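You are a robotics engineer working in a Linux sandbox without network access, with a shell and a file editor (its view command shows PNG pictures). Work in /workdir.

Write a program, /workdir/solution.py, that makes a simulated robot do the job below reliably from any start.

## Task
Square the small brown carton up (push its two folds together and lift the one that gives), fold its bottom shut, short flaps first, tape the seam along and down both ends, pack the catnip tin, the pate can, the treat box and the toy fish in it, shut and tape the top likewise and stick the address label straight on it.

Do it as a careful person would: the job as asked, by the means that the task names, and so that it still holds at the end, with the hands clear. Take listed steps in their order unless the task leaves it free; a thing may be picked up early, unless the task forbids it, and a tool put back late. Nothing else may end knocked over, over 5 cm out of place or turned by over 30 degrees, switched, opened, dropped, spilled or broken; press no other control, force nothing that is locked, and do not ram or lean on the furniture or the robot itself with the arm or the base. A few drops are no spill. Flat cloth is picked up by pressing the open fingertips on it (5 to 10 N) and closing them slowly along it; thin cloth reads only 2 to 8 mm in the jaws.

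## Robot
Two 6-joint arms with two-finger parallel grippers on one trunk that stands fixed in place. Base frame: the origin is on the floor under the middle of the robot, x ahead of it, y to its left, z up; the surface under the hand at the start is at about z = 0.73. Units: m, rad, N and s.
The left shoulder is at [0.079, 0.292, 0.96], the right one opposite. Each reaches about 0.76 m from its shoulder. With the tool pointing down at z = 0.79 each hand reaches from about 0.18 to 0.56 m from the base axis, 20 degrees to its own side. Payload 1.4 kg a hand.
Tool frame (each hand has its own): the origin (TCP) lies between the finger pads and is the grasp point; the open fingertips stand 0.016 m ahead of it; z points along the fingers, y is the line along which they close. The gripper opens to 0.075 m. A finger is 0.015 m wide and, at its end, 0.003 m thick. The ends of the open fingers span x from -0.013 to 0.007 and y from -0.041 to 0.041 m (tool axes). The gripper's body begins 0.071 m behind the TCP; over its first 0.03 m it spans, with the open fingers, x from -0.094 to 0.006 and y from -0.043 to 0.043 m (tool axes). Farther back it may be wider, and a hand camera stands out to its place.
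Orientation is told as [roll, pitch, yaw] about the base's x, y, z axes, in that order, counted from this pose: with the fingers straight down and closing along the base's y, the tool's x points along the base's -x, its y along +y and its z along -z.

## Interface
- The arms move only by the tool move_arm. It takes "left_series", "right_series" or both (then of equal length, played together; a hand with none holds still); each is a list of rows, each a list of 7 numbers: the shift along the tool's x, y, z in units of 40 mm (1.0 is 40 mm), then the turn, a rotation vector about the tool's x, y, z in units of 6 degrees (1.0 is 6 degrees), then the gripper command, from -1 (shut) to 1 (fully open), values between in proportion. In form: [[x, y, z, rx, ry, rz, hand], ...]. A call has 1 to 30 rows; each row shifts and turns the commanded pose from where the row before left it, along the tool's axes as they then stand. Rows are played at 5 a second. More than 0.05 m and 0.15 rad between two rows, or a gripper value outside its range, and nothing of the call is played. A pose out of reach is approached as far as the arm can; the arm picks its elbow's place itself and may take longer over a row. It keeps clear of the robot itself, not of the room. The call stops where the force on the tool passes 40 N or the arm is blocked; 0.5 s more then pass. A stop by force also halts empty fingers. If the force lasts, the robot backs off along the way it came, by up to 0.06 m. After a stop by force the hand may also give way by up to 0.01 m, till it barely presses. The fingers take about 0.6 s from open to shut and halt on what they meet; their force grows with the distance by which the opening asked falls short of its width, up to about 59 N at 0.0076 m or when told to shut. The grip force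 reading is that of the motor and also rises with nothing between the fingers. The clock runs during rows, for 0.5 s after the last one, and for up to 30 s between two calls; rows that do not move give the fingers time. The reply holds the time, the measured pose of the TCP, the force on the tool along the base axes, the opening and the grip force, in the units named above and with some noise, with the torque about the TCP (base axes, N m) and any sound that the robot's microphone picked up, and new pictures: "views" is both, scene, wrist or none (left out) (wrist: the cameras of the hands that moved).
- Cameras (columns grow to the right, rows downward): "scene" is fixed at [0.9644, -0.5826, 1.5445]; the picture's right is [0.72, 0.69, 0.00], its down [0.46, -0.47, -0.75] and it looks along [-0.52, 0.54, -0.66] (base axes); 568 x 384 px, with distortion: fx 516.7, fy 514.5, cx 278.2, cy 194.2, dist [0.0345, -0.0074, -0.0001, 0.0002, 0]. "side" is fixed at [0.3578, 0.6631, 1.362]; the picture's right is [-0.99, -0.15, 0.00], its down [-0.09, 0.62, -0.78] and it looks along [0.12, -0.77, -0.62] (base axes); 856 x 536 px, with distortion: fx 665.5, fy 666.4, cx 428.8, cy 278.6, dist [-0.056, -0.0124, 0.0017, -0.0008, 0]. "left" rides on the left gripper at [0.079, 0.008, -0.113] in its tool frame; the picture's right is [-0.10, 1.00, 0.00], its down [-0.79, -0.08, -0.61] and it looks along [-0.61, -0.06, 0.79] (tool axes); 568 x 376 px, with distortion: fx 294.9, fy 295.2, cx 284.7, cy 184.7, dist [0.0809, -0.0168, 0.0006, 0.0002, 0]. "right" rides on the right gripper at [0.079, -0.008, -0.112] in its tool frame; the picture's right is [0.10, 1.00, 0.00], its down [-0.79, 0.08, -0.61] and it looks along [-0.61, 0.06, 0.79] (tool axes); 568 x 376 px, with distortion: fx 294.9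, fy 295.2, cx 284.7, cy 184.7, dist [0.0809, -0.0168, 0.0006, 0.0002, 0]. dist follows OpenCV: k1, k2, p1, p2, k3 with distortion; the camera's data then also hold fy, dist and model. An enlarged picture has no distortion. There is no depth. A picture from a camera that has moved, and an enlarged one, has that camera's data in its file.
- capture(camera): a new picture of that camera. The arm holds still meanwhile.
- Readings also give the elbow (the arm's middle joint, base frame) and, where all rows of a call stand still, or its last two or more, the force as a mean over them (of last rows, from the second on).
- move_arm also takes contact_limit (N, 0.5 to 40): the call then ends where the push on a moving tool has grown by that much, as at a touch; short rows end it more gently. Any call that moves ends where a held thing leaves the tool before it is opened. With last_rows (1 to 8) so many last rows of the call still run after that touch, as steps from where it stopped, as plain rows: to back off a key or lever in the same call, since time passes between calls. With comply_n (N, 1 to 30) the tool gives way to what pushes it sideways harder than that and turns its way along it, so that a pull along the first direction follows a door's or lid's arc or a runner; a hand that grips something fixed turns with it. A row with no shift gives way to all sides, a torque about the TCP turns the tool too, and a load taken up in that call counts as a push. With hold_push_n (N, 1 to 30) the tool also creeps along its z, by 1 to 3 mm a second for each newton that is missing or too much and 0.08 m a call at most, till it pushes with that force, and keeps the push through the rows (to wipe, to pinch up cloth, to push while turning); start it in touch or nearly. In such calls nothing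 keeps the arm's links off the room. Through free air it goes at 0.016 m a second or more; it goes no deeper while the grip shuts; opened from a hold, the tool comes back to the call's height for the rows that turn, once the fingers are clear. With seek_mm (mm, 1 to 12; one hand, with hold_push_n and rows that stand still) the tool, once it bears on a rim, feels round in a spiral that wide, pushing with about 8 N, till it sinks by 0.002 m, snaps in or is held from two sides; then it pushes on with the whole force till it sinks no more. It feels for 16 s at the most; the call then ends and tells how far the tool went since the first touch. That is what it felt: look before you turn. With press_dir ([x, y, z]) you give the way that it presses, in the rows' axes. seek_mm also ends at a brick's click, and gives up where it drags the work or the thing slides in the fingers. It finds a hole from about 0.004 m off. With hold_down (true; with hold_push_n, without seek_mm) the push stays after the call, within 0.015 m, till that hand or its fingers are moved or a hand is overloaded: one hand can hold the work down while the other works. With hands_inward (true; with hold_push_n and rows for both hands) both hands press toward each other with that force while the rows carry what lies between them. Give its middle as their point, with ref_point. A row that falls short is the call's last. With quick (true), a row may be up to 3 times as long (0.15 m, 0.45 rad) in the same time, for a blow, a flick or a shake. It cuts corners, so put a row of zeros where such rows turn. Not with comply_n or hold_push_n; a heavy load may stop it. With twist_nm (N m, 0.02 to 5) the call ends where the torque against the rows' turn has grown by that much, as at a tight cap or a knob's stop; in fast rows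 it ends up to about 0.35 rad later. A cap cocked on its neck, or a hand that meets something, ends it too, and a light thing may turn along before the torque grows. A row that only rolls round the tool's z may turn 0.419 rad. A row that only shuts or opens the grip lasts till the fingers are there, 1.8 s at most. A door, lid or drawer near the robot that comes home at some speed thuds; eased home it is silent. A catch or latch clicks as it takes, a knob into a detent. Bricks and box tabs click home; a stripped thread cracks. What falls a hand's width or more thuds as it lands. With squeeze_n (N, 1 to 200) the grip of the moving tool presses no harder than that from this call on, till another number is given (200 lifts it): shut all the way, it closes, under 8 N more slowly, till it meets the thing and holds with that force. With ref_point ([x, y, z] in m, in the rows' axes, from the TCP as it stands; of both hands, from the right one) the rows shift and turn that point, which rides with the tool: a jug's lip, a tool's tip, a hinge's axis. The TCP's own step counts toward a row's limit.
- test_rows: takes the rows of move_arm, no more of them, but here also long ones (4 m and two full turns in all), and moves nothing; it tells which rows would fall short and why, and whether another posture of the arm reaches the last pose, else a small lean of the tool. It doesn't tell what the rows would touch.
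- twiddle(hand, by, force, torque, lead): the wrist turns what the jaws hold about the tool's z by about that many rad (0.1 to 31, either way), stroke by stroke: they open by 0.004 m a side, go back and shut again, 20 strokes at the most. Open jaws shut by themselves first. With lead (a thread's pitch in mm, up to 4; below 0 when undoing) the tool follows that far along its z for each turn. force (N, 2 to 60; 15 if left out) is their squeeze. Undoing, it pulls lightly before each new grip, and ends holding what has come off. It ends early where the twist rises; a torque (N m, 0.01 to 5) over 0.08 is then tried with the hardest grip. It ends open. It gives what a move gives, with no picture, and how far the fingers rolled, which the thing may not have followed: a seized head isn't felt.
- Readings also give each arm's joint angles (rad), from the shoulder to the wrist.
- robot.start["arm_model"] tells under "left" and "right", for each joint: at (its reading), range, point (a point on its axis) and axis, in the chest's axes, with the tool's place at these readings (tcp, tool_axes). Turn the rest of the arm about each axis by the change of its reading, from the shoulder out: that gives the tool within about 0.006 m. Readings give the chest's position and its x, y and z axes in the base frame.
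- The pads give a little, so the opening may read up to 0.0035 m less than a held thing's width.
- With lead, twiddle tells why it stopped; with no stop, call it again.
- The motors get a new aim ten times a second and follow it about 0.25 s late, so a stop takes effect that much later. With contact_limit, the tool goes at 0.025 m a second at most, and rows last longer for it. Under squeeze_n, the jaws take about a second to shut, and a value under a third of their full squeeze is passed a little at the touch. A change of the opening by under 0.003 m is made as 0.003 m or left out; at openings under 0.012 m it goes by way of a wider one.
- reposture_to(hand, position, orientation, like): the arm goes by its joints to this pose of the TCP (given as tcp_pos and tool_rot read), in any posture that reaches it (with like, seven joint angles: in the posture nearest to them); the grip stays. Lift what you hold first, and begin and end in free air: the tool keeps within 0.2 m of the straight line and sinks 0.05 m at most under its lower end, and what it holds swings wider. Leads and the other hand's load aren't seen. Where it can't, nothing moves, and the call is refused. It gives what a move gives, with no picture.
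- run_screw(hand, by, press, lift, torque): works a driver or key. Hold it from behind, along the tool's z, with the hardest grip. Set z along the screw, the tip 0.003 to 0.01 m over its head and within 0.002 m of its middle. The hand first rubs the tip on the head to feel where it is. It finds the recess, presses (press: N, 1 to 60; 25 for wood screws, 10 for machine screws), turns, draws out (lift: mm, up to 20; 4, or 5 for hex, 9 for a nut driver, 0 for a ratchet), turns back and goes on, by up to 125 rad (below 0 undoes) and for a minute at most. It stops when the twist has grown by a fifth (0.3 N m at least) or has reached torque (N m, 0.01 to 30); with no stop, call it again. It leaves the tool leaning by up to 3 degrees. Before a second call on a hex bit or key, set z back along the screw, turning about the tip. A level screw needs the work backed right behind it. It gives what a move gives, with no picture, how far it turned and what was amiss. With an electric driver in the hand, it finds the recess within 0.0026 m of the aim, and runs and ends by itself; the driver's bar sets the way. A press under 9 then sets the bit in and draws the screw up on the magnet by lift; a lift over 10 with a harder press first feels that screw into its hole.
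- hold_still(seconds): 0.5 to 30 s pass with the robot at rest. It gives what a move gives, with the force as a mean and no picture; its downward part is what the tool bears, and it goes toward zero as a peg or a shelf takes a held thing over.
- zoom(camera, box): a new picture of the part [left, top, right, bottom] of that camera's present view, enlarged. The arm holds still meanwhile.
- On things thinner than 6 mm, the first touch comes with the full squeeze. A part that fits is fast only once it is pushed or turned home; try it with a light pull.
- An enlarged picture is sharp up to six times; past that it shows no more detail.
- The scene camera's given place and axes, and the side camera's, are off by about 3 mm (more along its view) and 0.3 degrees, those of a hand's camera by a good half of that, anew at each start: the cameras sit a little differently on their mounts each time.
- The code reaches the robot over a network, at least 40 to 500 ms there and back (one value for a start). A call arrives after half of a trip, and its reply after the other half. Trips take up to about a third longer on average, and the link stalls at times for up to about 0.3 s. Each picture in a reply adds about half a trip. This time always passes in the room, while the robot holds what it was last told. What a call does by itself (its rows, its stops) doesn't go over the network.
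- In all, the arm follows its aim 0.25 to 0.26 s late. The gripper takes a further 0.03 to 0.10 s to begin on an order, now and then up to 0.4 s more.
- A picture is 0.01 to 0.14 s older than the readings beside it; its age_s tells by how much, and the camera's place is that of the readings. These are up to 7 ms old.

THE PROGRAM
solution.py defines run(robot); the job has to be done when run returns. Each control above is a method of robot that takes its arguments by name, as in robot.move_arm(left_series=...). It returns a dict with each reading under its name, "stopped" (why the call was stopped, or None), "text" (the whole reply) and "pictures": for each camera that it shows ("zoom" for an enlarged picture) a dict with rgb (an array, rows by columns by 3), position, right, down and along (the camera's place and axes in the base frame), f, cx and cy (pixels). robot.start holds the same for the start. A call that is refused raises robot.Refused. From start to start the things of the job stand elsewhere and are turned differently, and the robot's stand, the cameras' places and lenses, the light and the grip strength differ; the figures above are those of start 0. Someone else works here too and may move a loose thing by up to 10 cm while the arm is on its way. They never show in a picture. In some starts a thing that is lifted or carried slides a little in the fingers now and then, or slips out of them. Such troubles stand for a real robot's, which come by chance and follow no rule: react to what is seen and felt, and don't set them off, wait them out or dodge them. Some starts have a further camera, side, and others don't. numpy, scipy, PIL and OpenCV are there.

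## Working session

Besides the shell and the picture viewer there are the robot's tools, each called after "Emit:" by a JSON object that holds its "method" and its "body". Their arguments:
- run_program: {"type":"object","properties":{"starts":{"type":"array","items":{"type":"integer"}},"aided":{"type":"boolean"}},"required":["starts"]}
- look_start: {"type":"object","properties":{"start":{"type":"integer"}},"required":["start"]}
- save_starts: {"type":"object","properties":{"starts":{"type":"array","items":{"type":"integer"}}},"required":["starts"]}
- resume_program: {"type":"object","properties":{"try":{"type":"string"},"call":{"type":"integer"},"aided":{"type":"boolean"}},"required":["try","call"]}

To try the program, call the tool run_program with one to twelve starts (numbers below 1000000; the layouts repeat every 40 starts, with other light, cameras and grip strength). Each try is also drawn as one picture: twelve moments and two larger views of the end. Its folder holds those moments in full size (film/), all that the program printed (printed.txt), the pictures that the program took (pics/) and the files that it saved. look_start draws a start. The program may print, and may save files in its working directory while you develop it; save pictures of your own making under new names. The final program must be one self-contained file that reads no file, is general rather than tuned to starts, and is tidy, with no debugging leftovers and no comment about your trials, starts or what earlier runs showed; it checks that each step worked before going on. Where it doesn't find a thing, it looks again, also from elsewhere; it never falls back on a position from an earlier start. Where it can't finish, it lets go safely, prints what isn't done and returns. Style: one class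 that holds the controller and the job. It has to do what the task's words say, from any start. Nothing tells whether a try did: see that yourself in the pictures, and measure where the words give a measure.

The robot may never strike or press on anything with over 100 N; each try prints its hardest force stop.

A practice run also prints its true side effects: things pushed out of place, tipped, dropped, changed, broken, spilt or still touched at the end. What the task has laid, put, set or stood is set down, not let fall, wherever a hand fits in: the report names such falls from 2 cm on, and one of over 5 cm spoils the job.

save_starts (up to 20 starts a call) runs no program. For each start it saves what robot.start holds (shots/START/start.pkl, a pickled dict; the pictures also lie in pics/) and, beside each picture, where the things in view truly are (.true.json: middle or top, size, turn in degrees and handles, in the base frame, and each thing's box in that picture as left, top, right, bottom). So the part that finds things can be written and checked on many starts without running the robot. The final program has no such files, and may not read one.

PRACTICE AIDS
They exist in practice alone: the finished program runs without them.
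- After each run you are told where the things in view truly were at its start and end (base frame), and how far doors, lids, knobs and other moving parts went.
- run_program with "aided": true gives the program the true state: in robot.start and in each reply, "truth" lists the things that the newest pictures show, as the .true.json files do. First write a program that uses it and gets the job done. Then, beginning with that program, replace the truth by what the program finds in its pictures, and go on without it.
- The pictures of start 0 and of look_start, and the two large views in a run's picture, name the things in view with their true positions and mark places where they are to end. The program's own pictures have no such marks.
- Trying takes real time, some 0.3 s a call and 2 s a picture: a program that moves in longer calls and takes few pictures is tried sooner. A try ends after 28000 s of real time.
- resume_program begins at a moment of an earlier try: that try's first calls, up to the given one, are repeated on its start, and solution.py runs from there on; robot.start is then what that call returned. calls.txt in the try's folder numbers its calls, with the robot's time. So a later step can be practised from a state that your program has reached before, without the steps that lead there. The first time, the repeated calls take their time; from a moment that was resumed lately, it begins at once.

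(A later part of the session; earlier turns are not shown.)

```bash
cd /workdir && cat src/00_head.py src/10_geometry.py src/15_bodies.py
```

```text
"""Erect, tape, pack, close and label a small carton with two soft arms.

All places are in a frame fixed to the grid of the cutting mat; it is square to the base frame and
within a few millimetres of it. The grid also calibrates the arms and the cameras.
"""
import contextlib
import itertools
import re

import cv2
import numpy as np
from scipy.optimize import least_squares, nnls
from scipy.spatial.distance import cdist
from scipy.spatial.transform import Rotation

LEFT, RIGHT = HANDS = ("left", "right")
SIGN = {LEFT: 1.0, RIGHT: -1.0}
OTHER = {LEFT: RIGHT, RIGHT: LEFT}
X, Y, Z = np.eye(3)
DOWN = np.diag([-1.0, 1.0, -1.0])

# Arm. The joints are azimuth, shoulder, elbow, wrist pitch, wrist yaw and roll.
UPPER_ARM, FOREARM, FOREARM_BEND, WRIST = 0.264, 0.25224, 0.24017, 0.074
WRIST_TO_TCP = np.array([0.0439, 0.0, 0.1663])
JOINT_LOW = np.array([-2.5, -1.53, 0.38, -1.53, -1.53, -2.05])
JOINT_HIGH = np.array([2.5, 2.05, 3.05, 1.53, 1.53, 2.05])
JOINT_REACH = np.array([0.5, 0.5, 0.4, 0.27, 0.2, 0.12])
MIRROR = {LEFT: np.ones(6), RIGHT: np.array([-1.0, 1, 1, 1, -1, -1])}
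PARKED = np.array([0.32, -0.21, 1.32, 1.33, -0.89, -1.84])  # out of the way, with the camera on the work
EASY_MARGIN, EASY_GAP = 0.2, 0.02
STIFFNESS = np.array([80.0, 80.0, 80.0, 10.0, 10.0, 10.0])
FRICTION = np.array([0.0058, 0.005, 0.0025, 0.0095, 0.012, 0.011])  # rad of lag with no load
FRICTION_PER_NM = np.array([0.002, 0.0019, 0.0023, 0.006, 0.005, 0.005])
SAG = np.array([0.0, -0.0006, 0.0, -0.003, -0.0045, 0.0])
BACKLASH = np.array([0.0031, 0.0015, 0.0012, 0.0013, 0.0008, 0.0012])
FLEX = np.array([0.0007, 0.0007, 0.0006, 0.008, 0.01, 0.01])
TWIST_LIMIT = 0.15  # the readings follow the arm's base error only up to this change of a joint
TIP, FULL_OPENING = 0.016, 0.075
LINK_RADIUS, LINK_BERTH = 0.042, 0.03
FINGER_BALLS = 0.001 * np.array([
    (-1, 1, 12, 4), (-3, 1, 1, 7), (-2, 4, -18, 8), (-13, 4, -20, 8), (-5, 9, -42, 11), (-26, 8, -47, 11),
    (-7, 19, -66, 14), (-45, 19, -67, 13), (-82, 18, -69, 11)])
BODY_BALLS = 0.001 * np.array([
    (-3, 43, -79, 13), (-3, -43, -79, 13), (-85, 43, -79, 13), (-85, -43, -79, 13), (-8, 0, -83, 15),
    (-80, 0, -92, 19), (-44, 35, -81, 13), (-44, -35, -81, 13),
    (-44, 0, -105, 33), (-44, 0, -138, 32), (-44, 0, -170, 33), (25, 5, -118, 9), (58, 7, -123, 9), (92, 9, -130, 18)])
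HAND_BALLS, LINK_BALLS = 2 * len(FINGER_BALLS) + len(BODY_BALLS), 13
SURVEY = np.array([  # postures of the left arm for looking over the bench; the right arm mirrors them
    (-0.5, 0.7, 1.0, 1.4, 0.3, -0.4), (-0.3, 0.9, 0.6, 1.3, -0.5, -0.4), (-0.1, 0.0, 2.3, 0.3, -0.5, 0.5),
    (-0.2, -0.1, 2.4, 0.2, -0.2, 0.3), (-0.1, 0.5, 1.8, 0.1, -0.7, -0.8), (-0.1, 0.7, 1.4, 1.3, -1.1, -1.6),
    (0.3, 0.7, 1.5, 1.3, -1.0, -1.3), (0.2, 0.7, 1.3, 1.4, -0.4, -1.4), (-0.5, 0.9, 0.9, 1.4, 0.5, 1.5),
    (-0.4, 0.8, 0.9, 1.3, 0.2, 1.8), (-0.7, 0.2, 2.2, 0.6, 0.8, 1.6), (-0.7, 0.0, 2.5, 0.0, 0.5, 1.8)])
LOOKING_RANGE = (-1.0, -0.5, 0.6, 0.2, -1.2, -1.85), (1.0, 1.0, 2.6, 1.35, 1.2, 1.85)

# Bench.
MAT, GRID = 0.732, 0.05
WORK_CENTRE = np.array([0.45, 0.0, 0.85])

# Carton.
CARTON = "carton"
LENGTH, WIDTH, BOARD, FLAP, SLOT = 0.21, 0.15, 0.0035, 0.076, 0.002
LONG_HINGE, SHORT_HINGE = 0.0507, 0.047
FLAT, SQUARE = 0.035, np.pi / 2
LONG, SHORT = 0, 1
UPRIGHT, UPTURNED, ON_LONG_WALL, ON_SHORT_WALL = STANCES = range(4)
SPRING_BACK, SETTING = 0.59, 6  # a crease keeps this part of the angle at which it is held for so many seconds
FLAP_SQUEEZE = 25
FOLD_OPENING = {LEFT: 0.0, RIGHT: 0.0093}
FOLD_FORCE = (0.21, 0.35, 0.52, 0.79, 1.05, 1.31, 1.57, 1.83), (18, 15, 12, 9, 7, 6, 5, 4)  # by the walls' angle
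# Where the arms like to have the carton for each step: a spot, and headings of its length.
SQUARING_PLACE = (0.44, 0.03), (-1.57, -1.37, -1.77, -2.0)
CREASING_PLACE = (0.4, 0.0), (1.57, 1.37, 1.77)
TAPING_PLACE = (0.4, 0.05), (0.4, 0.55, 0.28)
PACKING_PLACE = (0.41, -0.02), (-0.9, -0.75, -1.05, -0.55)

# Goods, each in a frame at the middle of its foot with x along its length.
TIN, CAN, BOX, FISH = "catnip tin", "pate can", "treat box", "toy fish"
SIZE = {TIN: (0.048, 0.048, 0.036), CAN: (0.053, 0.053, 0.03), BOX: (0.075, 0.045, 0.032), FISH: (0.074, 0.034, 0.022)}
# Their places along and across the carton leave the short flaps room to be creased. Then come the way that each
# slides up to its neighbour, and the tool's tilt.
STOWAGE = {FISH: (0.053, -0.031, 0, 0.3), BOX: (-0.016, -0.031, 0.013, 0.15),
           TIN: (-0.025, 0.032, 0.003, 0.15), CAN: (0.028, 0.032, -0.011, 0.15)}
PACKING_LEAN, SPREADING = 0.22, (-0.25, -0.55, -0.85, -1.1)
ROUND = TIN, CAN
SOFT_SQUEEZE, HOVER = 10, 0.06

# Tape gun, in a frame at the middle of its handle with x toward the roller and z along the roll's axis.
GUN = "tape gun"
ROLL, ROLLER, ROLLER_RADIUS = np.array([0.13, 0.027, 0]), np.array([0.238, -0.033, 0]), 0.012
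GUN_BALANCE, GUN_HEIGHT = np.array([0.108, 0.015, 0]), 0.029
GUN_BALLS = 0.001 * np.array([(-45, 0, 0, 17), (-15, 0, 0, 17), (110, 7, 0, 34), (150, 7, 0, 34), (110, 47, 0, 34),
                              (150, 47, 0, 34), (195, -5, 0, 28), (232, -25, 14, 20), (232, -25, -14, 20)])

# The seam's frame lies on the middle of the closed end. The roller's way is counted from there.
SEAM = np.array([[1, 0, 0, 0], [0, 1, 0, 0], [0, 0, 1, LONG_HINGE + BOARD / 2], [0, 0, 0, 1]])
SEAM_END = LENGTH / 2 + BOARD
HANDOVER, CORNER, TAPE_RUN = -0.05, SEAM_END + ROLLER_RADIUS * SQUARE / 2, 0.18
ROUND_CORNER = np.array([-0.02, -0.012, 0.008, 0.02, 0.035, 0.05])  # stations, and the forces on the roller there
ROLLER_PRESS, ROLLER_DRIVE = (5, 2, 0.3, 2, 5, 5), (0.5, 0.5, 1.5, 1.5, 0.8, 0.5)

LABEL, FEEDER, CARD = "address label", "label feeder", "instruction card"
WEIGHT = {TIN: 0.3, CAN: 0.8, BOX: 0.4, FISH: 0.1, GUN: 4.0, LABEL: 0.0}
LABEL_ASIDE, LABEL_HOLDS = 0.033, ((0.043, 0), (0.015, 0), (-0.012, 0))
HELD_BALLS = {GUN: GUN_BALLS, LABEL: np.array([(x, y, -0.01 - x / 3, 0.02) for x in (0, 0.04) for y in (-0.02, 0.02)])}
GRIPPED = {GUN: 0.022, LABEL: 0.0, **{name: size[1] for name, size in SIZE.items()}}
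PARTS = {  # boxes that cover a thing: middle and half size
    **{name: [((0, 0, size[2] / 2), np.divide(size, 2))] for name, size in SIZE.items()},
    GUN: [((0.005, 0, 0), (0.065, 0.011, 0.015)), (ROLL, (0.053, 0.053, 0.029)), ((0.218, -0.015, 0), (0.033, 0.03, 0.029))],
    LABEL: [((0, 0, 0), (0.057, 0.038, 0.001))],
    FEEDER: [((0, 0, 0.037), (0.059, 0.06, 0.037))],
    CARD: [((0.015 + 0.03 * step, 0, 0.03 + 0.06 * step), (0.015, 0.21, 0.03)) for step in range(5)]}
ON_FEEDER = np.array([[1, 0, 0, -0.025], [0, 1, 0, 0], [0, 0, 1, 0.075], [0, 0, 0, 1]])

# Pictures. Colours are ranges of hue and saturation and a least value, once the mat has been given its usual tint.
DIRECTIONS, MAT_TINT = 12, np.array([0.72, 1.0, 0.885])
RECOGNISED, CERTAIN = 0.46, 0.61
COLOURS = {"board": ((15, 70), (0.15, 0.9), 0), "tape": ((18, 45), (0.52, 1), 0),
           "red": ((-15, 15), (0.4, 1), 0), "orange": ((12, 30), (0.5, 1), 0),
           "cyan": ((173, 200), (0.4, 1), 0), "purple": ((205, 340), (0.1, 1), 0),
           "green": ((55, 142), (0.12, 1), 0), "steel": ((0, 360), (0, 0.2), 60),
           "white": ((0, 360), (0, 0.2), 130), "slate": ((0, 360), (0, 0.22), 0)}


class Trouble(Exception):
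    """A step of the job could not be done."""


def require(condition, complaint):
    if not condition:
        raise Trouble(complaint)


# ---------------------------------------------------------------- geometry

def vec(*values):
    return np.array(values, float)


def unit(v):
    return np.asarray(v, float) / np.linalg.norm(v)


def heading(angle):
    return vec(np.cos(angle), np.sin(angle), 0)


def wrap(angle, period=2 * np.pi):
    return (angle + period / 2) % period - period / 2


def rot(v):
    return cv2.Rodrigues(np.asarray(v, float))[0]


def rotvec(R):
    return Rotation.from_matrix(R).as_rotvec()


def pose(p=(0, 0, 0), R=np.eye(3)):
    T = np.eye(4)
    T[:3, :3], T[:3, 3] = R, p
    return T


def level(x, y, z, yaw):
    return pose((x, y, z), rot(yaw * Z))


def yaw_of(T):
    return np.arctan2(T[1, 0], T[0, 0])


def inverse(T):
    return pose(-T[:3, :3].T @ T[:3, 3], T[:3, :3].T)


def apply(T, points):
    return np.asarray(points, float) @ T[:3, :3].T + T[:3, 3]


def shifted(T, by):
    return pose(T[:3, 3] + by, T[:3, :3])


def blend(A, B, t):
    turn = rotvec(A[:3, :3].T @ B[:3, :3])
    return pose(A[:3, 3] + t * (B - A)[:3, 3], A[:3, :3] @ rot(t * turn))


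def apart(A, B):
    """Distance and angle between two poses."""
    cosine = (np.trace(A[:3, :3].T @ B[:3, :3]) - 1) / 2
    return np.linalg.norm((A - B)[:3, 3]), np.arccos(np.clip(cosine, -1, 1))


def tool(tip, along, closing):
    """Tool pose with the fingertips at `tip`, the fingers `along` and the jaws `closing`."""
    z = unit(along)
    x = unit(np.cross(closing, z))
    return pose(tip - TIP * z, np.stack([x, np.cross(z, x), z], 1))


def pad_on(hand, point, across, tilt, lean, opening):
    """Tool pose with the end of the outer finger's pad on `point`, for two hands that face each other.

    `across` runs from the right hand to the left. The fingers `tilt` toward the other hand and `lean` ahead.
    """
    along = -SIGN[hand] * across * np.sin(tilt) - rot(-lean * across) @ Z * np.cos(tilt)
    return tool(point, along, across) @ pose((0.002, -SIGN[hand] * opening / 2, 0))


def grasp_on(name, yaw, tilt=0.0, lean=0.0):
    """Tool pose in the frame of one of the goods. The camera is toward `yaw`; `tilt` raises it."""
    R = rot(yaw * Z) @ rot(lean * X) @ rot(-tilt * Y) @ rot(np.pi * X)
    return pose((0.005 * (name == FISH), 0, max(SIZE[name][2] - 0.014, 0.011)), R) @ pose((0.002, 0, -0.008))


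def grasp_yaws(name):
    return np.arange(0, 2 * np.pi, np.pi / 9 if name in ROUND else np.pi)


def hovering(T, height=HOVER):
    return [T, shifted(T, height * Z)]


def stowed(name):
    """The poses of one of the goods and of the tool that sets it down, in the upright carton's frame."""
    along, across, _, tilt = STOWAGE[name]
    place = pose((along, across, BOARD / 2 - SHORT_HINGE))
    grasp = grasp_on(name, np.pi * (along < 0), tilt, PACKING_LEAN * np.sign(along * across))
    return place, shifted(place @ grasp, PACKING_LEAN * GRIPPED[name] / 3 * Z)


def fold_pose(K, first, hand, shear, skew):
    """Tool pose with a fingertip's edge on a fold of the lying carton, as its walls go from `first` to `shear`.

    The left fold stays on the mat and slides toward the right one, which rises.
    """
    along, inward = K[:3, 0], rot(skew * Z) @ K[:3, 0] * SIGN[hand]
    slid = 0.6 * WIDTH * (np.cos(first) - max(np.cos(shear), 0)) - (LENGTH + WIDTH * np.cos(first)) / 2
    point, tilt = np.r_[K[:2, 3], MAT + BOARD] + slid * along, max(0.55, (shear - 1.05) * (hand == LEFT))
    if hand == RIGHT:
        point += (LENGTH + WIDTH * np.cos(shear)) * along + (WIDTH * np.sin(shear) - 0.0007) * Z
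    T = tool(point, inward * np.sin(tilt) - Z * np.cos(tilt), -SIGN[hand] * inward) @ pose(0.002 * X)
    return shifted(T, -(0.003 + FOLD_OPENING[hand] / 2) * (inward * np.cos(tilt) + Z * np.sin(tilt)))


def gun_grasp(flipped, tilt=0.0):
    """Tool pose in the gun's frame; flipped, the camera is toward the roller. The fingers `tilt` toward the roller."""
    return pose((0.05 if flipped else 0.04, 0, -0.009), rot(-tilt * Y) @ DOWN @ rot(flipped * np.pi * Z))


def gun_at(run, tilt=None):
    """The gun's pose in the seam's frame once its roller has `run` so far past the middle, and the normal there.

    The handle tilts ahead toward the far end, so that the blade keeps off the tape.
    """
    turn = np.sign(run) * np.clip((abs(run) - SEAM_END) / ROLLER_RADIUS, 0, SQUARE)
    normal = vec(np.sin(turn), 0, np.cos(turn))
    touch = vec(np.clip(run, -SEAM_END, SEAM_END), 0, min(0, SEAM_END + ROLLER_RADIUS * SQUARE - abs(run)))
    R = rot((tilt or np.interp(run, (0, 0.1), (0.1, 0.88))) * Y) @ np.stack([-Z, -X, Y], 1)
    return pose(touch + ROLLER_RADIUS * normal - R @ ROLLER, R), normal


def label_grasp(skew, pitch, flip):
    """Tool pose in the label's frame that pinches its free end, or a corner there if the fingers are skewed."""
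    tip = vec(-0.017, -0.026 * np.clip(skew / 0.6, -1, 1), 0)
    return pose(-0.028 * X, rot(pitch * Y)) @ tool(tip, heading(skew), flip * Z) @ pose(0.002 * X)


def press_pose(along, across, bearing, tilt):
    """Tool pose in the seam's frame with both fingertips on the carton's top."""
    return level(along, across, 0, bearing) @ tool(0 * Z, X * np.sin(tilt) - Z * np.cos(tilt), Y)


def dabs(place, spots, tilt, bearing, roll):
    """Tool poses that press the fingertips on one spot of the label after the other."""
    return [shifted(place @ press_pose(*spot, bearing, tilt) @ level(0, 0, 0, roll), up * Z)
            for spot in spots for up in (0.018, -0.008, 0.018)]


# ---------------------------------------------------------------- kinematics

def chain(hand, q):
    """Tool pose, and a point on each joint's axis with that axis."""
    out, across = heading(q[0]), heading(q[0] + np.pi / 2)

    def link(angle):
        return out * np.sin(angle) + Z * np.cos(angle)

    base = vec(0.06, 0.3 * SIGN[hand], 0.96)
    shoulder = base + 0.02 * out
    elbow = shoulder + UPPER_ARM * link(q[1])
    wrist = elbow + FOREARM * link(q[1] + q[2] - FOREARM_BEND)
    ahead, hinge = link(q[1:4].sum()), link(q[1:4].sum() - np.pi / 2)
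    centre = wrist + WRIST * ahead
    z = ahead * np.cos(q[4]) + across * np.sin(q[4])
    side = across * np.cos(q[4]) - ahead * np.sin(q[4])
    c, s = np.cos(q[5]), np.sin(q[5])
    R = np.stack([side * s - hinge * c, side * c + hinge * s, z], 1)
    return (pose(centre + R @ WRIST_TO_TCP, R),
            np.array([base, shoulder, elbow, wrist, centre, centre]),
            np.array([Z, across, across, across, hinge, z]))


def joints_for(hand, T):
    """Joint angles for a tool pose; they lie outside their ranges where it is out of reach."""
    R = T[:3, :3]
    centre = T[:3, 3] - R @ WRIST_TO_TCP - vec(0.06, 0.3 * SIGN[hand], 0.96)
    azimuth = np.arctan2(centre[1], centre[0])
    out, across = heading(azimuth), heading(azimuth + np.pi / 2)
    pitch = np.arctan2(R[:, 2] @ out, R[2, 2]) % (2 * np.pi)
    hinge = Z * np.sin(pitch) - out * np.cos(pitch)
    r, h = centre @ out - 0.02 - WRIST * np.sin(pitch), centre[2] - WRIST * np.cos(pitch)
    c = (r * r + h * h - UPPER_ARM ** 2 - FOREARM ** 2) / (2 * UPPER_ARM * FOREARM)
    bend = np.arccos(max(c, -1)) if c < 1 else -np.sqrt(2 * (c - 1))
    shoulder = np.arctan2(r, h) - np.arctan2(FOREARM * np.sin(bend), UPPER_ARM + FOREARM * np.cos(bend))
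    elbow = bend + FOREARM_BEND
    return vec(azimuth, shoulder, elbow, pitch - shoulder - elbow,
               np.arcsin(np.clip(R[:, 2] @ across, -1, 1)), np.arctan2(R[:, 1] @ hinge, -R[:, 0] @ hinge))


def joint_margins(q):
    """How far each joint is from its limits. Near full stretch the elbow counts by the reach that is left."""
    margins = np.minimum(q - JOINT_LOW, JOINT_HIGH - q)
    bend = q[2] - FOREARM_BEND
    margins[2] = min(margins[2], bend * abs(bend) - (JOINT_LOW[2] - FOREARM_BEND) ** 2)
    return margins


def joint_margin(q):
    return joint_margins(q).min()


def jacobian(hand, q, point=(0, 0, 0)):
    """Motion of a point of the tool, and the tool's turn, for each joint."""
    T, points, axes = chain(hand, q)
    return np.vstack([np.cross(axes, apply(T, point) - points).T, axes.T])


def own_weight(hand, q):
    """Torque of the arm's own weight on each joint."""
    _, p, axes = chain(hand, q)
    centres = np.array([p[0], (p[1] + p[2]) / 2, (p[2] + p[3]) / 2, (p[3] + p[4]) / 2 + 0.03 * axes[4],
                        p[4], p[4] + 0.08 * axes[5]])
    weights = 9.81 * np.triu(np.tile([0, 1.3, 0.95, 0.45, 0.4, 0.65], (6, 1)))
    moments = weights @ centres - weights.sum(1)[:, None] * p
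    return axes[:, 1] * moments[:, 0] - axes[:, 0] * moments[:, 1]


def base_error(hand, q, twist):
    """The shift and turn of the whole arm that its readings leave out in this posture."""
    speed = np.r_[twist[:3] + np.cross(twist[3:], chain(hand, q)[0][:3, 3] - WORK_CENTRE), twist[3:]]
    J = jacobian(hand, q)
    change = abs(J.T @ np.linalg.solve(J @ J.T + 1e-6 * np.eye(6), speed)).max()
    part = twist * TWIST_LIMIT / max(change, TWIST_LIMIT)
    return pose(WORK_CENTRE + part[:3], rot(part[3:])) @ pose(-WORK_CENTRE)


def link_errors(hand, q, errors):
    return errors[:6] + FLEX * (1 + errors[15]) * own_weight(hand, q)


def true_pose(hand, q, errors):
    """Tool pose at joint readings q. The errors are joint offsets, base twist, shift and extra flex."""
    return pose(errors[12:15]) @ base_error(hand, q, errors[6:12]) @ chain(hand, q + link_errors(hand, q, errors))[0]


def true_joints(hand, T, errors):
    """Joint readings at which the tool truly has this pose."""
    T = shifted(T, -errors[12:15])
    q = joints_for(hand, shifted(T, -errors[6:9])) - errors[:6]
    for _ in range(3):
        q = joints_for(hand, inverse(base_error(hand, q, errors[6:12])) @ T) - link_errors(hand, q, errors)
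    return q


def fit_arm(hand, sights, mount, grid_shift):
    """An arm's errors and its camera's mount, from joint readings with camera poses on the grid."""
    spread = np.r_[0.01, 0.015, 0.015, 0.07, 0.07, 0.07, [0.02] * 3, [0.012] * 3, 0.006, 0.006, 0.003, 0.3,
                   [0.0017] * 3, [0.003] * 3]
    usual = np.r_[np.zeros(12), grid_shift, np.zeros(7)]
    floor = np.diag([0.0025] * 3 + [0.0006] * 3) ** 2
    weights = [np.linalg.inv(np.linalg.cholesky(np.linalg.inv(information) + floor)) for _, _, information in sights]

    def mounted(x):
        return pose(x[16:19]) @ mount @ pose(R=rot(x[19:]))

    def misfit(x, rough):
        rows = []
        for (q, camera, _), weight in zip(sights, weights):
            T = true_pose(hand, q, x)
            model = T @ mounted(x)
            turn, slip = rotvec(camera[:3, :3] @ model[:3, :3].T), (camera - model)[:3, 3]
            if rough:
                unread = (T - chain(hand, q)[0])[:3, 3] - grid_shift
                rows.append(np.r_[turn / 0.005, unread[:2] / 0.012, slip[2] / 0.002])
            else:
                rows.append(weight @ np.r_[turn, wrap(slip[:2], GRID), slip[2]])
        return np.r_[np.ravel(rows), (x - usual) / spread]

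    x = usual
    for rough, loss in ((True, "soft_l1"), (False, "soft_l1"), (False, "cauchy")):
        x = least_squares(misfit, x, args=(rough,), loss=loss, f_scale=2, x_scale=spread, max_nfev=30).x
    return x[:16], mounted(x)


def read_pose(reply, hand):
    turn = Rotation.from_euler("xyz", reply[hand + "_tool_rot"]).as_matrix()
    return pose(reply[hand + "_tcp_pos"], turn @ DOWN)


# ---------------------------------------------------------------- bodies
# Arms and what they hold are balls (x, y, z, radius); other things are boxes (pose, half size).

def hand_balls(hand, opening):
    """Balls that cover a gripper and its camera, in the tool's frame, fingertips first."""
    finger = FINGER_BALLS + vec(0, opening / 2, 0, 0)
    return np.vstack([np.stack([finger, finger * vec(1, -1, 1, 1)], 1).reshape(-1, 4),
                      BODY_BALLS * vec(1, SIGN[hand], 1, 1)])


def placed(T, balls):
    return np.column_stack([apply(T, balls[:, :3]), balls[:, 3]])


def arm_balls(hand, q, carried):
    """Balls that cover an arm in posture q, with those that its tool carries first."""
    T, points, axes = chain(hand, q)
    steps = np.arange(6)[:, None] / 5
    links = np.vstack([points[4] + np.outer((0.045, 0.072), axes[4]), points[3] + steps * (points[2] - points[3]),
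                       points[2] + steps[1:] * (points[1] - points[2])])
    return np.vstack([placed(T, carried), np.column_stack([links, [0.034] * 2 + [LINK_RADIUS] * 11])])


def ball_gaps(balls, boxes):
    """The gaps from each of the stacked boxes to each ball."""
    frames, halves = boxes
    beyond = abs((balls[None, :, :3] - frames[:, None, :3, 3]) @ frames[:, :3, :3]) - halves[:, None]
    return np.linalg.norm(np.maximum(beyond, 0), axis=2) + np.minimum(beyond.max(2), 0) - balls[:, 3]


def stacked(boxes):
    return [np.array(part) for part in zip(*boxes)]


def box_corners(boxes):
    signs = np.array(list(itertools.product((-1, 1), repeat=3)))
    return np.array([apply(T, signs * half) for T, half in boxes])


def outline(length, width, height):
    """Points round a level rectangle, as balls of no size."""
    x, y = (np.linspace(-size / 2, size / 2, 2 + int(size / 0.025)) for size in (length, width))
    return np.array([(a, b, height, 0) for a in x for b in y if abs(a) == length / 2 or abs(b) == width / 2])


def gap_between(a, b):
    """The gap between two arms, less the berth that the robot itself keeps round their links."""
    radii = [balls[:, 3] + LINK_BERTH * (balls[:, 3] == LINK_RADIUS) for balls in (a, b)]
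    return np.min(cdist(a[:, :3], b[:, :3]) - radii[0][:, None] - radii[1])


def carton_panels(K, shear, flaps):
    """The four walls, then the flaps of the end that is worked on, then the other flaps; long and short in turn.

    K has x along the long walls and z toward the end that is worked on. A panel's y points out of the carton.
    """
    c, s = np.cos(shear), np.sin(shear)
    long = level(-WIDTH / 2 * c, -WIDTH / 2 * s - BOARD / 2, 0, np.pi), LENGTH / 2, LONG_HINGE
    short = level(LENGTH / 2 + BOARD / 2 * s, -BOARD / 2 * c, 0, np.pi + shear), WIDTH / 2, SHORT_HINGE
    sides = [(K @ half_turn @ T, half, hinge) for half_turn in (np.eye(4), np.diag([-1.0, -1, 1, 1]))
             for T, half, hinge in (long, short)]
    panels = [(T, vec(half, BOARD / 2, hinge)) for T, half, hinge in sides]
    for end, angles in zip((1, -1), flaps):
        panels += [(T @ pose(end * hinge * Z, rot(end * angle * X)) @ pose(end * FLAP / 2 * Z),
                    vec(half - SLOT, BOARD / 2, FLAP / 2)) for (T, half, hinge), angle in zip(sides, angles)]
    return panels
```

```bash
cd /workdir && cat src/50_control.py src/55_planning.py src/60_looking.py src/65_seeing.py
```

```text
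class Packer:
    """The controller of both arms and the job that they do."""

    def __init__(self, robot):
        self.robot = robot
        self.reply = robot.start
        self.command = {h: read_pose(self.reply, h) for h in HANDS}
        self.goal = {h: joints_for(h, self.command[h]) for h in HANDS}
        self.opening = {h: FULL_OPENING for h in HANDS}
        self.drift = {h: np.zeros(6) for h in HANDS}  # the way each joint last moved, -1 to 1
        self.trim = {h: np.zeros(6) for h in HANDS}
        self.push = {}  # by hand: a force to exert, and its place in the tool's frame
        self.carried = {}  # by hand: a thing's name, and the tool's pose in that thing's frame
        self.errors = {h: np.zeros(16) for h in HANDS}
        self.mount = {h: inverse(self.command[h]) @ stated_pose(self.reply["pictures"][h]) for h in HANDS}
        self.tint, self.lens, self.pictures = dict.fromkeys(HANDS), {}, []
        self.things, self.mislaid = {}, []
        self.solids = {"table": [(pose((0.7, 0, MAT - 0.02)), vec(0.55, 1, 0.02))],
                       "stand": [(pose((0, 0, 0.83)), vec(0.15, 0.45, 0.035)), (pose((-0.04, 0, 1.2)), vec(0.03, 0.03, 0.35))]}
        self.front, self.side = 0.15, 0.6  # the mat's near and left edges
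        self.shear, self.flaps = FLAT, np.zeros((2, 4))
        self.carton_seen = self.taped = self.label_pressed = False
        self.gun_home = self.gun_rest = self.label_hold = None

    # ------------------------------------------------------------ where the hands are

    def effort(self, hand, q):
        """Joint torques for what the hand carries and pushes."""
        forces = [self.push[hand]] if hand in self.push else []
        if hand in self.carried:
            name, grasp = self.carried[hand]
            forces.append((WEIGHT[name] * Z, apply(inverse(grasp), GUN_BALANCE * (name == GUN))))
        return sum((force @ jacobian(hand, q, point)[:3] for force, point in forces), np.zeros(6))

    def joints(self, hand):
        q = joints_for(hand, read_pose(self.reply, hand))
        return q - BACKLASH * self.drift[hand] - FLEX * self.effort(hand, q)

    def here(self, hand):
        """Where the tool truly is."""
        return true_pose(hand, self.joints(hand), self.errors[hand])

    def aim(self, hand):
        """Where the tool was last sent."""
        return true_pose(hand, self.goal[hand], self.errors[hand])

    def solve(self, hand, T):
        return true_joints(hand, T, self.errors[hand])

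    # ------------------------------------------------------------ moving

    def order(self, hand, q):
        """The pose to command so that the joints come to rest at q."""
        q = np.clip(q + max(JOINT_LOW[2] - q[2], 0) * vec(0, -0.5, 1, -0.5, 0, 0), JOINT_LOW, JOINT_HIGH)
        step = q - self.goal[hand]
        drift = np.clip(self.drift[hand] + step / 0.004, -1, 1)
        self.trim[hand] = self.trim[hand] * np.exp(-abs(step) / 0.3 - abs(drift - self.drift[hand]))
        self.goal[hand], self.drift[hand] = q, drift
        weight, effort = own_weight(hand, q), self.effort(hand, q)
        friction = FRICTION + FRICTION_PER_NM * abs(weight) + BACKLASH
        lead = SAG * weight + effort * (1 / STIFFNESS + FLEX) + 0.9 * friction * drift + self.trim[hand]
        return chain(hand, np.clip(q + lead, JOINT_LOW, JOINT_HIGH))[0]

    def send(self, tracks, again=3, **options):
        """Play joint tracks of equal length, one entry a row.

        A call also ends when something slides between the jaws. Unless it was dropped, the rest is then played.
        """
        require(min(joint_margin(q) for track in tracks.values() for q in track) > -0.3, "a pose is out of reach")
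        self.carton_seen = False
        rows, entry_of_row = {h: [] for h in tracks}, []
        for index, entries in enumerate(zip(*tracks.values())):
            orders = {h: self.order(h, q) for h, q in zip(tracks, entries)}
            parts = 1 + int(max(max(np.divide(apart(self.command[h], T), (0.048, 0.145))) for h, T in orders.items()))
            entry_of_row += [index] * parts
            for hand, T in orders.items():
                begin = self.command[hand]
                for part in range(1, parts + 1):
                    reached = blend(begin, T, part / parts)
                    step = inverse(self.command[hand]) @ reached
                    grip = -1 if hand in self.carried else np.clip(2 * self.opening[hand] / FULL_OPENING - 1, -1, 1)
                    rows[hand].append(np.r_[step[:3, 3] / 0.04, rotvec(step[:3, :3]) / np.radians(6), grip].tolist())
                    self.command[hand] = reached
        for first in range(0, len(entry_of_row), 30):
            self.reply = self.robot.move_arm(**{h + "_series": r[first:first + 30] for h, r in rows.items()}, **options)
            stop = self.reply["stopped"] or "out of reach" * ("out of reach" in self.reply["text"])
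            if not stop:
                continue
            self.take_up(tracks, anchored="now the measured one" in stop)
            row = re.search(r"row (\d+)", stop)
            if "left the tool" not in stop or not again:
                raise Trouble(f"a move did not finish: {stop}")
            for hand in list(self.carried):
                self.reply = self.robot.hold_still(seconds=1)
                self.check_hold(hand)
            index = entry_of_row[min(first + int(row[1]), len(entry_of_row)) - 1] if row else -1
            return self.send({h: track[index:] for h, track in tracks.items()}, again - 1, **options)

    def take_up(self, hands, anchored):
        """Go on from where a stopped call has left the hands."""
        for hand in hands:
            self.drift[hand], self.trim[hand] = np.zeros(6), np.zeros(6)
            self.command[hand], self.goal[hand] = read_pose(self.reply, hand), self.joints(hand)
            if not anchored:
                with contextlib.suppress(self.robot.Refused):
                    self.robot.reposture_to(hand=hand, position=self.reply[hand + "_tcp_pos"],
                                            orientation=self.reply[hand + "_tool_rot"])

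    def move(self, speed=0.12, **paths):
        """Take each named hand in straight lines through a pose or a list of poses, in step."""
        paths = {h: [self.aim(h)] + (p if isinstance(p, list) else [p]) for h, p in paths.items()}
        tracks = {h: [] for h in paths}
        for leg in range(len(next(iter(paths.values()))) - 1):
            length = max(max(np.multiply(apart(p[leg], p[leg + 1]), (1, 0.25))) for p in paths.values())
            count = max(1, int(np.ceil(length / (0.2 * speed) - 0.01)))
            for hand, p in paths.items():
                tracks[hand] += [self.solve(hand, blend(p[leg], p[leg + 1], (i + 1) / count)) for i in range(count)]
        self.send(tracks)

    def turn_joints(self, **ends):
        count = 2 + int(max(np.max(abs(q - self.goal[h])) for h, q in ends.items()) / 0.1)
        self.send({h: np.linspace(self.goal[h], q, count + 1)[1:] for h, q in ends.items()})

    def stay(self, *hands, rows=1, **options):
        """Give the hands time, and their present push and opening."""
        self.send({h: [self.goal[h]] * rows for h in hands}, **options)

    def settle(self, *hands, point=TIP * Z, within=0.0015, tries=4):
        """Work off what friction has left between a point of each tool and its aim.

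        Joints go on in their last direction where that will do, as turning one back is less exact.
        """
        scale = vec(1, 1, 1, 0.07, 0.07, 0.07)
        for _ in range(tries):
            late = []
            for hand in hands:
                here, aim, q = self.here(hand), self.aim(hand), self.joints(hand)
                error = scale * np.r_[apply(aim, point) - apply(here, point), rotvec(aim[:3, :3] @ here[:3, :3].T)]
                if np.linalg.norm(error) < within:
                    continue
                way = np.where(self.drift[hand] < 0, -1.0, 1.0)
                J = scale[:, None] * jacobian(hand, q, point) * way
                steps = nnls(np.vstack([np.c_[J, -J], np.diag([0.03] * 6 + [0.12] * 6)]), np.r_[error, np.zeros(12)])[0]
                onward, back = np.minimum(steps[:6], 0.04), np.minimum(steps[6:], 0.04)
                turned = back > 0.0025
                self.trim[hand] = np.where(turned, q - self.goal[hand] - way * back, self.trim[hand] + way * onward)
                self.drift[hand] = np.where(turned, -way, np.where(onward > 0.001, way, self.drift[hand]))
                late.append(hand)
            if not late:
                return
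            self.stay(*late)

    def grip(self, squeeze=200, **openings):
        """Set the jaws of each named hand and give them time."""
        self.opening.update(openings)
        self.stay(*openings, rows=2, squeeze_n=squeeze)

    def jaws(self, hand):
        return self.reply[hand + "_opening"]

    def lag(self, hand):
        """From where the fingertips are to where they were sent."""
        return apply(self.aim(hand), TIP * Z) - apply(self.here(hand), TIP * Z)

    # ------------------------------------------------------------ choosing poses and ways

    def posture(self, hand, T):
        """Joint angles for a pose, good enough for planning. Near full stretch they have to be exact."""
        errors = self.errors[hand]
        q = joints_for(hand, shifted(T, -errors[6:9] - errors[12:15])) - errors[:6]
        return self.solve(hand, T) if q[2] < 0.8 and joint_margin(q) > 0 else q

    def held_balls(self, hand):
        if hand not in self.carried:
            return np.zeros((0, 4))
        name, grasp = self.carried[hand]
        if name in HELD_BALLS:
            return placed(inverse(grasp), HELD_BALLS[name])
        middle, half = PARTS[name][0]
        return placed(inverse(grasp), outline(2 * half[0], 2 * half[1], middle[2] - half[2]))

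    def balls(self, hand, q=None):
        errors = self.errors[hand]
        opening = GRIPPED[self.carried[hand][0]] if hand in self.carried else self.opening[hand]
        carried = np.vstack([hand_balls(hand, opening), self.held_balls(hand)])
        balls = arm_balls(hand, (self.goal[hand] if q is None else q) + errors[:6], carried)
        return balls + np.r_[errors[6:9] + errors[12:15], 0]

    def boxes(self, *but, also=()):
        """Everything that is in the way, the table first."""
        return stacked([box for name, boxes in self.solids.items() if name not in but for box in boxes] + list(also))

    def ease(self, hand, poses, boxes, arms=(), least=-np.inf):
        """1 where the joints and the arm have all the room they need in these poses, under 0 where they have none.

        The fingertips and what they hold may touch the table. The reckoning is cut short once it is under `least`.
        """
        postures = [self.posture(hand, T) for T in poses]
        ease = min(1, min(map(joint_margin, postures)) / EASY_MARGIN)
        for q in postures:
            if ease <= least:
                break
            balls = self.balls(hand, q)
            gaps = ball_gaps(balls, boxes)
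            gaps[0, :12] += np.repeat((1, 0.018, 0.008), 4)
            gaps[0, HAND_BALLS:-LINK_BALLS] = 1
            ease = min(ease, min([gaps.min()] + [gap_between(balls, arm) for arm in arms]) / EASY_GAP)
        return ease

    @staticmethod
    def best(rate, *choices, enough=0.97):
        """The best rating and the picks that give it, one from each list; the first that are good `enough` will do."""
        top, chosen = -np.inf, None
        for picks in itertools.product(*choices):
            rating = rate(top + 0.02, *picks)
            if rating > top + 0.02:
                top, chosen = rating, picks
            if top >= enough:
                break
        return top, chosen

    def pick(self, hand, plan, *choices, but=(), also=(), enough=0.97):
        """The choices for which `plan` gives the easiest poses."""
        boxes = self.boxes(*but, also=also)
        ease, picks = self.best(lambda least, *p: self.ease(hand, plan(*p), boxes, least=least), *choices, enough=enough)
        self.note("pick", hand, round(ease, 2), picks)  #dev
        require(ease >= 0, f"the {hand} arm has no room for its next move")
        return picks

    def way_room(self, hand, stops, boxes, arm, least):
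        """By how much an arm has more room than it needs on its way through these postures."""
        legs = [np.linspace(a, b, 1 + int(abs(b - a) @ JOINT_REACH / 0.015), endpoint=False) for a, b in zip(stops, stops[1:])]
        way = np.vstack(legs + [stops[-1]])

        def gap(q):
            balls = self.balls(hand, q)
            return min(ball_gaps(balls, boxes).min(), gap_between(balls, arm))

        count = np.arange(len(way))
        needs = np.minimum(np.minimum(gap(way[0]) + 0.002 * count, gap(way[-1]) + 0.002 * count[::-1]) - 0.004, 0.025)
        room = np.inf
        for i in np.argsort(count % 4, kind="stable"):
            room = min(room, gap(way[i]) - needs[i])
            if room <= least:
                break
        return room

    def travel(self, hand, end):
        """Take an arm to a posture, round whatever is in the way."""
        begin, boxes, arm = self.goal[hand], self.boxes(), self.balls(OTHER[hand])
        lifts = [lift * vec(0, -1, 0, 0, 0, 0) for lift in (0, 0.15, 0.3, 0.5, 0.8)]
        detours = np.random.default_rng(0).normal(vec(0, -0.3, 0, 0, 0, 0), 0.4, (200, 6))
        ways = [[begin + a, end + b] for a in lifts for b in lifts] + [[(begin + end) / 2 + d] for d in detours[:100]]
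        ways += [[begin + a / 2, end + b / 2] for a, b in zip(detours, detours[::-1])]
        ways = [np.array([begin, *np.clip(way, JOINT_LOW, JOINT_HIGH), end]) for way in ways]
        most, chosen = -np.inf, None
        for stops in sorted(ways, key=lambda stops: np.linalg.norm(np.diff(stops, axis=0) * JOINT_REACH, axis=1).sum()):
            room = self.way_room(hand, stops, boxes, arm, most)
            if room > most:
                most, chosen = room, stops
            if most >= 0:
                break
        if most < 0: self.note("travel", hand, "room", most)  #dev
        require(most > -0.02, f"the {hand} arm finds no free way")
        legs = [np.linspace(a, b, 2 + int(abs(b - a).max() / 0.1))[1:] for a, b in zip(chosen, chosen[1:])]
        self.send({hand: np.vstack(legs)})

    def reach(self, hand, T, within=0.004):
        self.travel(hand, self.solve(hand, T))
        self.settle(hand, within=within, tries=3)

    def park(self, *hands):
        for hand in hands:
            if not np.allclose(self.goal[hand], PARKED * MIRROR[hand]):
                self.travel(hand, PARKED * MIRROR[hand])

    # ------------------------------------------------------------ looking and calibrating

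    def look(self, hand):
        """A picture of a hand's camera with its true pose and the part that the arms hide."""
        self.stay(hand, views="wrist")
        picture = dict(self.reply["pictures"][hand], pose=self.here(hand) @ self.mount[hand], tint=self.tint[hand])
        own, other = placed(self.here(hand), hand_balls(hand, self.jaws(hand))), self.balls(OTHER[hand])
        picture["hidden"] = hidden_by(picture, [own[:18:2], own[1:18:2], own[12:29], *np.split(other, (HAND_BALLS, -LINK_BALLS, -5))])
        picture["id"] = hand, self.robot.shots[hand]  #dev
        return picture

    def views(self):
        """A picture from each free hand, parked and with its fingers shut."""
        free = [hand for hand in HANDS if hand not in self.carried]
        self.park(*free)
        self.opening.update(dict.fromkeys(free, 0.0))
        return [self.look(hand) for hand in free]

    def look_at(self, middle, radius, normal=Z, screens=(), earlier=()):
        """A picture of a level disc from where a free hand sees it best, and from elsewhere than the earlier ones."""
        points, boxes = np.vstack([middle, oval(*middle, radius, radius)]), self.boxes()
        free = [hand for hand in HANDS if hand not in self.carried]
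        self.opening.update(dict.fromkeys(free, 0.0))
        arms = {hand: [self.balls(OTHER[hand])] for hand in free}

        def rate(least, hand, q):
            T = chain(hand, q * MIRROR[hand])[0]
            camera = T @ self.mount[hand]
            eye = camera[:3, 3]
            worth = (0.3 + unit(eye - middle) @ normal) / (0.6 + np.linalg.norm(eye - middle))
            worth *= min([1] + [np.linalg.norm(eye - picture["pose"][:3, 3]) / 0.12 for picture in earlier])
            if worth > least:
                seen = in_view(dict(self.lens[hand], pose=camera), points)
                worth *= np.mean(seen & ~covered(eye, points, screens) if worth * seen.mean() ** 2 > least else seen) ** 2
            return worth if worth <= least or self.ease(hand, [T], boxes, arms[hand], 0.7) > 0.7 else -np.inf

        _, (hand, q) = self.best(rate, free, np.random.default_rng(len(earlier)).uniform(*LOOKING_RANGE, (3000, 6)), enough=np.inf)
        self.travel(hand, self.solve(hand, chain(hand, q * MIRROR[hand])[0]))
        return self.look(hand)

    def calibrate(self):
        """Look over the bench from many postures and fit each arm's errors to the mat's grid."""
        self.opening = {h: 0.0 for h in HANDS}
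        sights, pictures = {h: [] for h in HANDS}, {h: [] for h in HANDS}
        for left, right in zip([*SURVEY, PARKED], [*SURVEY[::-1], PARKED]):
            self.turn_joints(left=left, right=right * MIRROR[RIGHT])
            for hand in HANDS:
                self.lens[hand] = picture = self.look(hand)
                pictures[hand].append((self.joints(hand), picture))
                found = left is not PARKED and pose_on_grid(picture, picture["pose"], self.here(hand)[:3, 3])
                if found:
                    sights[hand].append((self.joints(hand), *found))
        require(min(map(len, sights.values())) >= 4, "the mat's grid is not seen well enough to calibrate the arms")
        self.fit_arms(sights)
        for hand in HANDS:
            mat = np.median(np.vstack([p["rgb"][mat_mask(p["rgb"]) > 0] for _, p in pictures[hand]]), axis=0)
            self.tint[hand] = np.float32(MAT_TINT * mat[1] / mat)
        return [dict(picture, pose=true_pose(h, q, self.errors[h]) @ self.mount[h], tint=self.tint[h])
                for h in HANDS for q, picture in pictures[h]]

    def fit_arms(self, sights):
        slips = [(camera @ inverse(self.mount[h]) - chain(h, q)[0])[:2, 3] for h in HANDS for q, camera, _ in sights[h]]
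        self.grid_shift = np.r_[np.angle(np.exp(2j * np.pi / GRID * np.array(slips)).sum(0)) * GRID / (2 * np.pi), 0]
        for hand in HANDS:
            self.errors[hand], self.mount[hand] = fit_arm(hand, sights[hand], self.mount[hand], self.grid_shift)
            self.note("calibration", hand, len(sights[hand]), (self.errors[hand] * 1000).round(), self.grid_shift, np.array([np.linalg.norm(wrap((true_pose(hand, q, self.errors[hand]) - c @ inverse(self.mount[hand]))[:3, 3], GRID)) * 1000 for q, c, _ in sights[hand]]).round(1))  #dev

    # ------------------------------------------------------------ seeing where things are

    def screens(self, *but):
        """The faces of the tall things, which may hide others."""
        faces = [face for name in (CARD, FEEDER) if name in self.things and name not in but
                 for face in posed(self.things[name], looks_of(name))]
        if CARTON in self.things and CARTON not in but:
            faces += carton_looks(self.things[CARTON], self.shear, self.flaps)
        return faces

    def tiles(self, near, radius, height, yaws):
        """Guesses 0.1 m apart that cover the table within this radius."""
        steps = np.arange(-8, 9) * 0.1
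        spots = [np.add(near[:2], step) for step in itertools.product(steps, steps) if np.hypot(*step) <= radius]
        return [level(x, y, height, yaw) for x, y in spots for yaw in yaws
                if self.front - 0.05 < x < self.front + 0.6 and -0.8 < y < self.side + 0.05]

    def search(self, name, pictures, near, radius):
        """Whether these pictures show a thing within this radius; if so, it is remembered."""
        yaws = SQUARE * np.arange({TIN: 1, CAN: 1, BOX: 2, CARD: 1}.get(name, 4))
        guesses = self.tiles(near, radius, MAT + GUN_HEIGHT * (name == GUN), yaws)
        return self.recognise(name, pictures, guesses, 0.05, SQUARE / 2)

    def recognise(self, name, pictures, guesses, reach, turn):
        taken = [self.things[other][:3, 3] for other in ROUND if other != name and other in self.things]
        score, T = locate(pictures, looks_of(name), guesses, reach, turn * (name not in ROUND), self.screens(name), taken)
        self.note("see", name, round(score, 2), T[:2, 3], round(np.degrees(yaw_of(T))))  #dev
        if score > RECOGNISED:
            self.remember(name, T)
            if name == FEEDER:
                self.remember(LABEL, T @ ON_FEEDER)
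        return score > RECOGNISED

    def survey(self):
        """Calibrate, and find the mat's edges and everything on it."""
        pictures = self.calibrate()
        xs, ys = np.arange(0.05, 0.8, 0.004), np.arange(-0.6, 0.8, 0.004)
        plane = np.stack(np.broadcast_arrays(xs[:, None], ys, MAT), -1)
        mat = sum(cv2.remap(mat_mask(p["rgb"]) & ~p["hidden"], np.float32(project(p, plane)), None, cv2.INTER_NEAREST)
                  for p in pictures) >= 2
        self.front, self.side = xs[mat.sum(1) > 60].min(), ys[mat.sum(0) > 25].max()
        self.solids["table"] = [(pose((self.front + 0.415, self.side - 0.725, MAT - 0.02)), vec(0.44, 0.735, 0.02))]
        self.note("mat", self.front, self.side); self.record("survey", None, pictures)  #dev
        middle = vec(self.front + 0.25, self.side - 0.35, MAT)
        for name in (CARD, FEEDER, GUN, *SIZE):
            if not self.search(name, pictures, middle, 0.55):
                self.find(name, middle)
        self.gun_home = self.things[GUN]
        self.find_carton(pictures, middle, [(ON_LONG_WALL, self.shear)])

    def see(self, name, hand):
        """Look at a thing from where the hand is, and go looking for it if it is not there."""
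        pictures, opening = [self.look(hand)], self.opening[hand]
        self.record("see", name, pictures)  #dev
        if not self.recognise(name, pictures, [self.things[name]], 0.012, 0.25):
            self.find(name, self.things[name][:3, 3])
            self.park(OTHER[hand])
            self.opening[hand] = opening

    def find(self, name, near):
        """Look for a thing round the place where it should be, and then all over the table."""
        pictures = []
        for spot in [near, near] + [vec(self.front + 0.2, self.side - aside, MAT) for aside in (0.65, 0.9, 0.4, 0.15)]:
            pictures.append(self.look_at(spot, 0.12, screens=self.screens(name), earlier=pictures))
            self.record("find", name, pictures)  #dev
            if self.search(name, pictures, spot, 0.15 if len(pictures) == 1 else 0.3):
                return
        raise Trouble(f"the {name} is nowhere to be seen")

    def see_carton(self):
        """Bring the carton's pose and shape up to date."""
        if not self.carton_seen:
            pictures, K = self.views(), self.things[CARTON]
            self.pictures = pictures
            self.record("carton", None, pictures)  #dev
            bases = {(stance, half): K @ level(0, 0, 0, half * np.pi) @ inverse(stance_pose(stance, self.shear, self.flaps))
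                     for stance in STANCES for half in (0, 1)}
            stance, half = max(bases, key=lambda key: bases[key][2, 2] - 0.01 * key[1])
            guess = level(*K[:2, 3], MAT, yaw_of(bases[stance, half]))
            fit = fit_carton(pictures, [guess], 0.1, 0.5, stance, self.shear, np.roll(self.flaps, 2 * half, axis=1), self.screens(CARTON))
            if not self.accept_carton(CERTAIN, *fit):
                shapes = [(stance, SQUARE) for stance in STANCES] + [(ON_LONG_WALL, shear) for shear in (FLAT, 0.5, 1.0)]
                self.find_carton(pictures, K[:3, 3], shapes[:4] if self.flaps.max() > 1.5 else shapes)
        self.carton_seen = True
        return True

    def find_carton(self, pictures, near, shapes):
        """Try these stances and shears all round a place, with further pictures until the fit is good."""
        guesses = self.tiles(near, 0.3, MAT, SQUARE * np.arange(4))
        for needed in np.linspace(CERTAIN, RECOGNISED, 3):
            fit = max((fit_carton(pictures, guesses, 0.05, SQUARE / 2, *shape, self.flaps, self.screens(CARTON))
                       for shape in shapes), key=lambda fit: fit[0])
            if self.accept_carton(needed, *fit):
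                return
            self.pictures = pictures = [*pictures, self.look_at(fit[1][:3, 3] if fit[0] > 0.4 else near, 0.2, earlier=pictures)]
        raise Trouble("the carton is not recognised")

    def accept_carton(self, needed, score, K, shear, flaps):
        self.note("see carton", round(score, 2), K[:3, 3], "yaw %.0f up %.0f shear %.0f" % (np.degrees(yaw_of(K)), K[2, 2], np.degrees(shear)), np.degrees(flaps[0]).round())  #dev
        if score > needed:
            self.shear, self.flaps = shear, flaps
            self.remember(CARTON, K)
        return score > needed

    def see_tape(self):
        """Whether both long flaps are browner near the seam than farther out, all along it."""
        self.see_carton()
        spots = apply(self.things[CARTON] @ SEAM, list(itertools.product(np.linspace(-0.09, 0.09, 10), (-0.012, 0.012), (0,))))
        beside = spots + np.outer(np.resize((-0.04, 0.04), len(spots)), self.things[CARTON][:3, 1])
        contrast = np.array([brownness(picture, spots) - brownness(picture, beside) for picture in self.pictures])
        self.note("tape", *[(100 * np.nan_to_num(c)).astype(int) for c in contrast])  #dev
        return (contrast > 0.07).any(0).mean() > 0.75

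    def see_label(self):
        """Whether the label lies on the carton's top."""
        self.see_carton()
        guesses = [self.things[CARTON] @ SEAM @ pose((x, y, 0)) for x in (-0.03, 0.03) for y in (-0.03, 0.03)]
        return self.recognise(LABEL, self.pictures, guesses, 0.03, 0.5)

    def see_gun_in_hand(self):
        """The gun may have turned and slid between the pads."""
        pads = pose(self.carried[LEFT][1][:3, 3], rot(SQUARE * X))
        pictures, guess = [self.look(LEFT)], self.here(LEFT) @ inverse(self.carried[LEFT][1]) @ pads
        self.record("grip", guess, pictures)  #dev
        score, T = locate(pictures, posed(inverse(pads), looks_of(GUN)), [guess], 0.006, 0.3)
        require(score > RECOGNISED, "the gun does not sit well in the hand")
        self.carried[LEFT] = GUN, pads @ inverse(T) @ self.here(LEFT)
```

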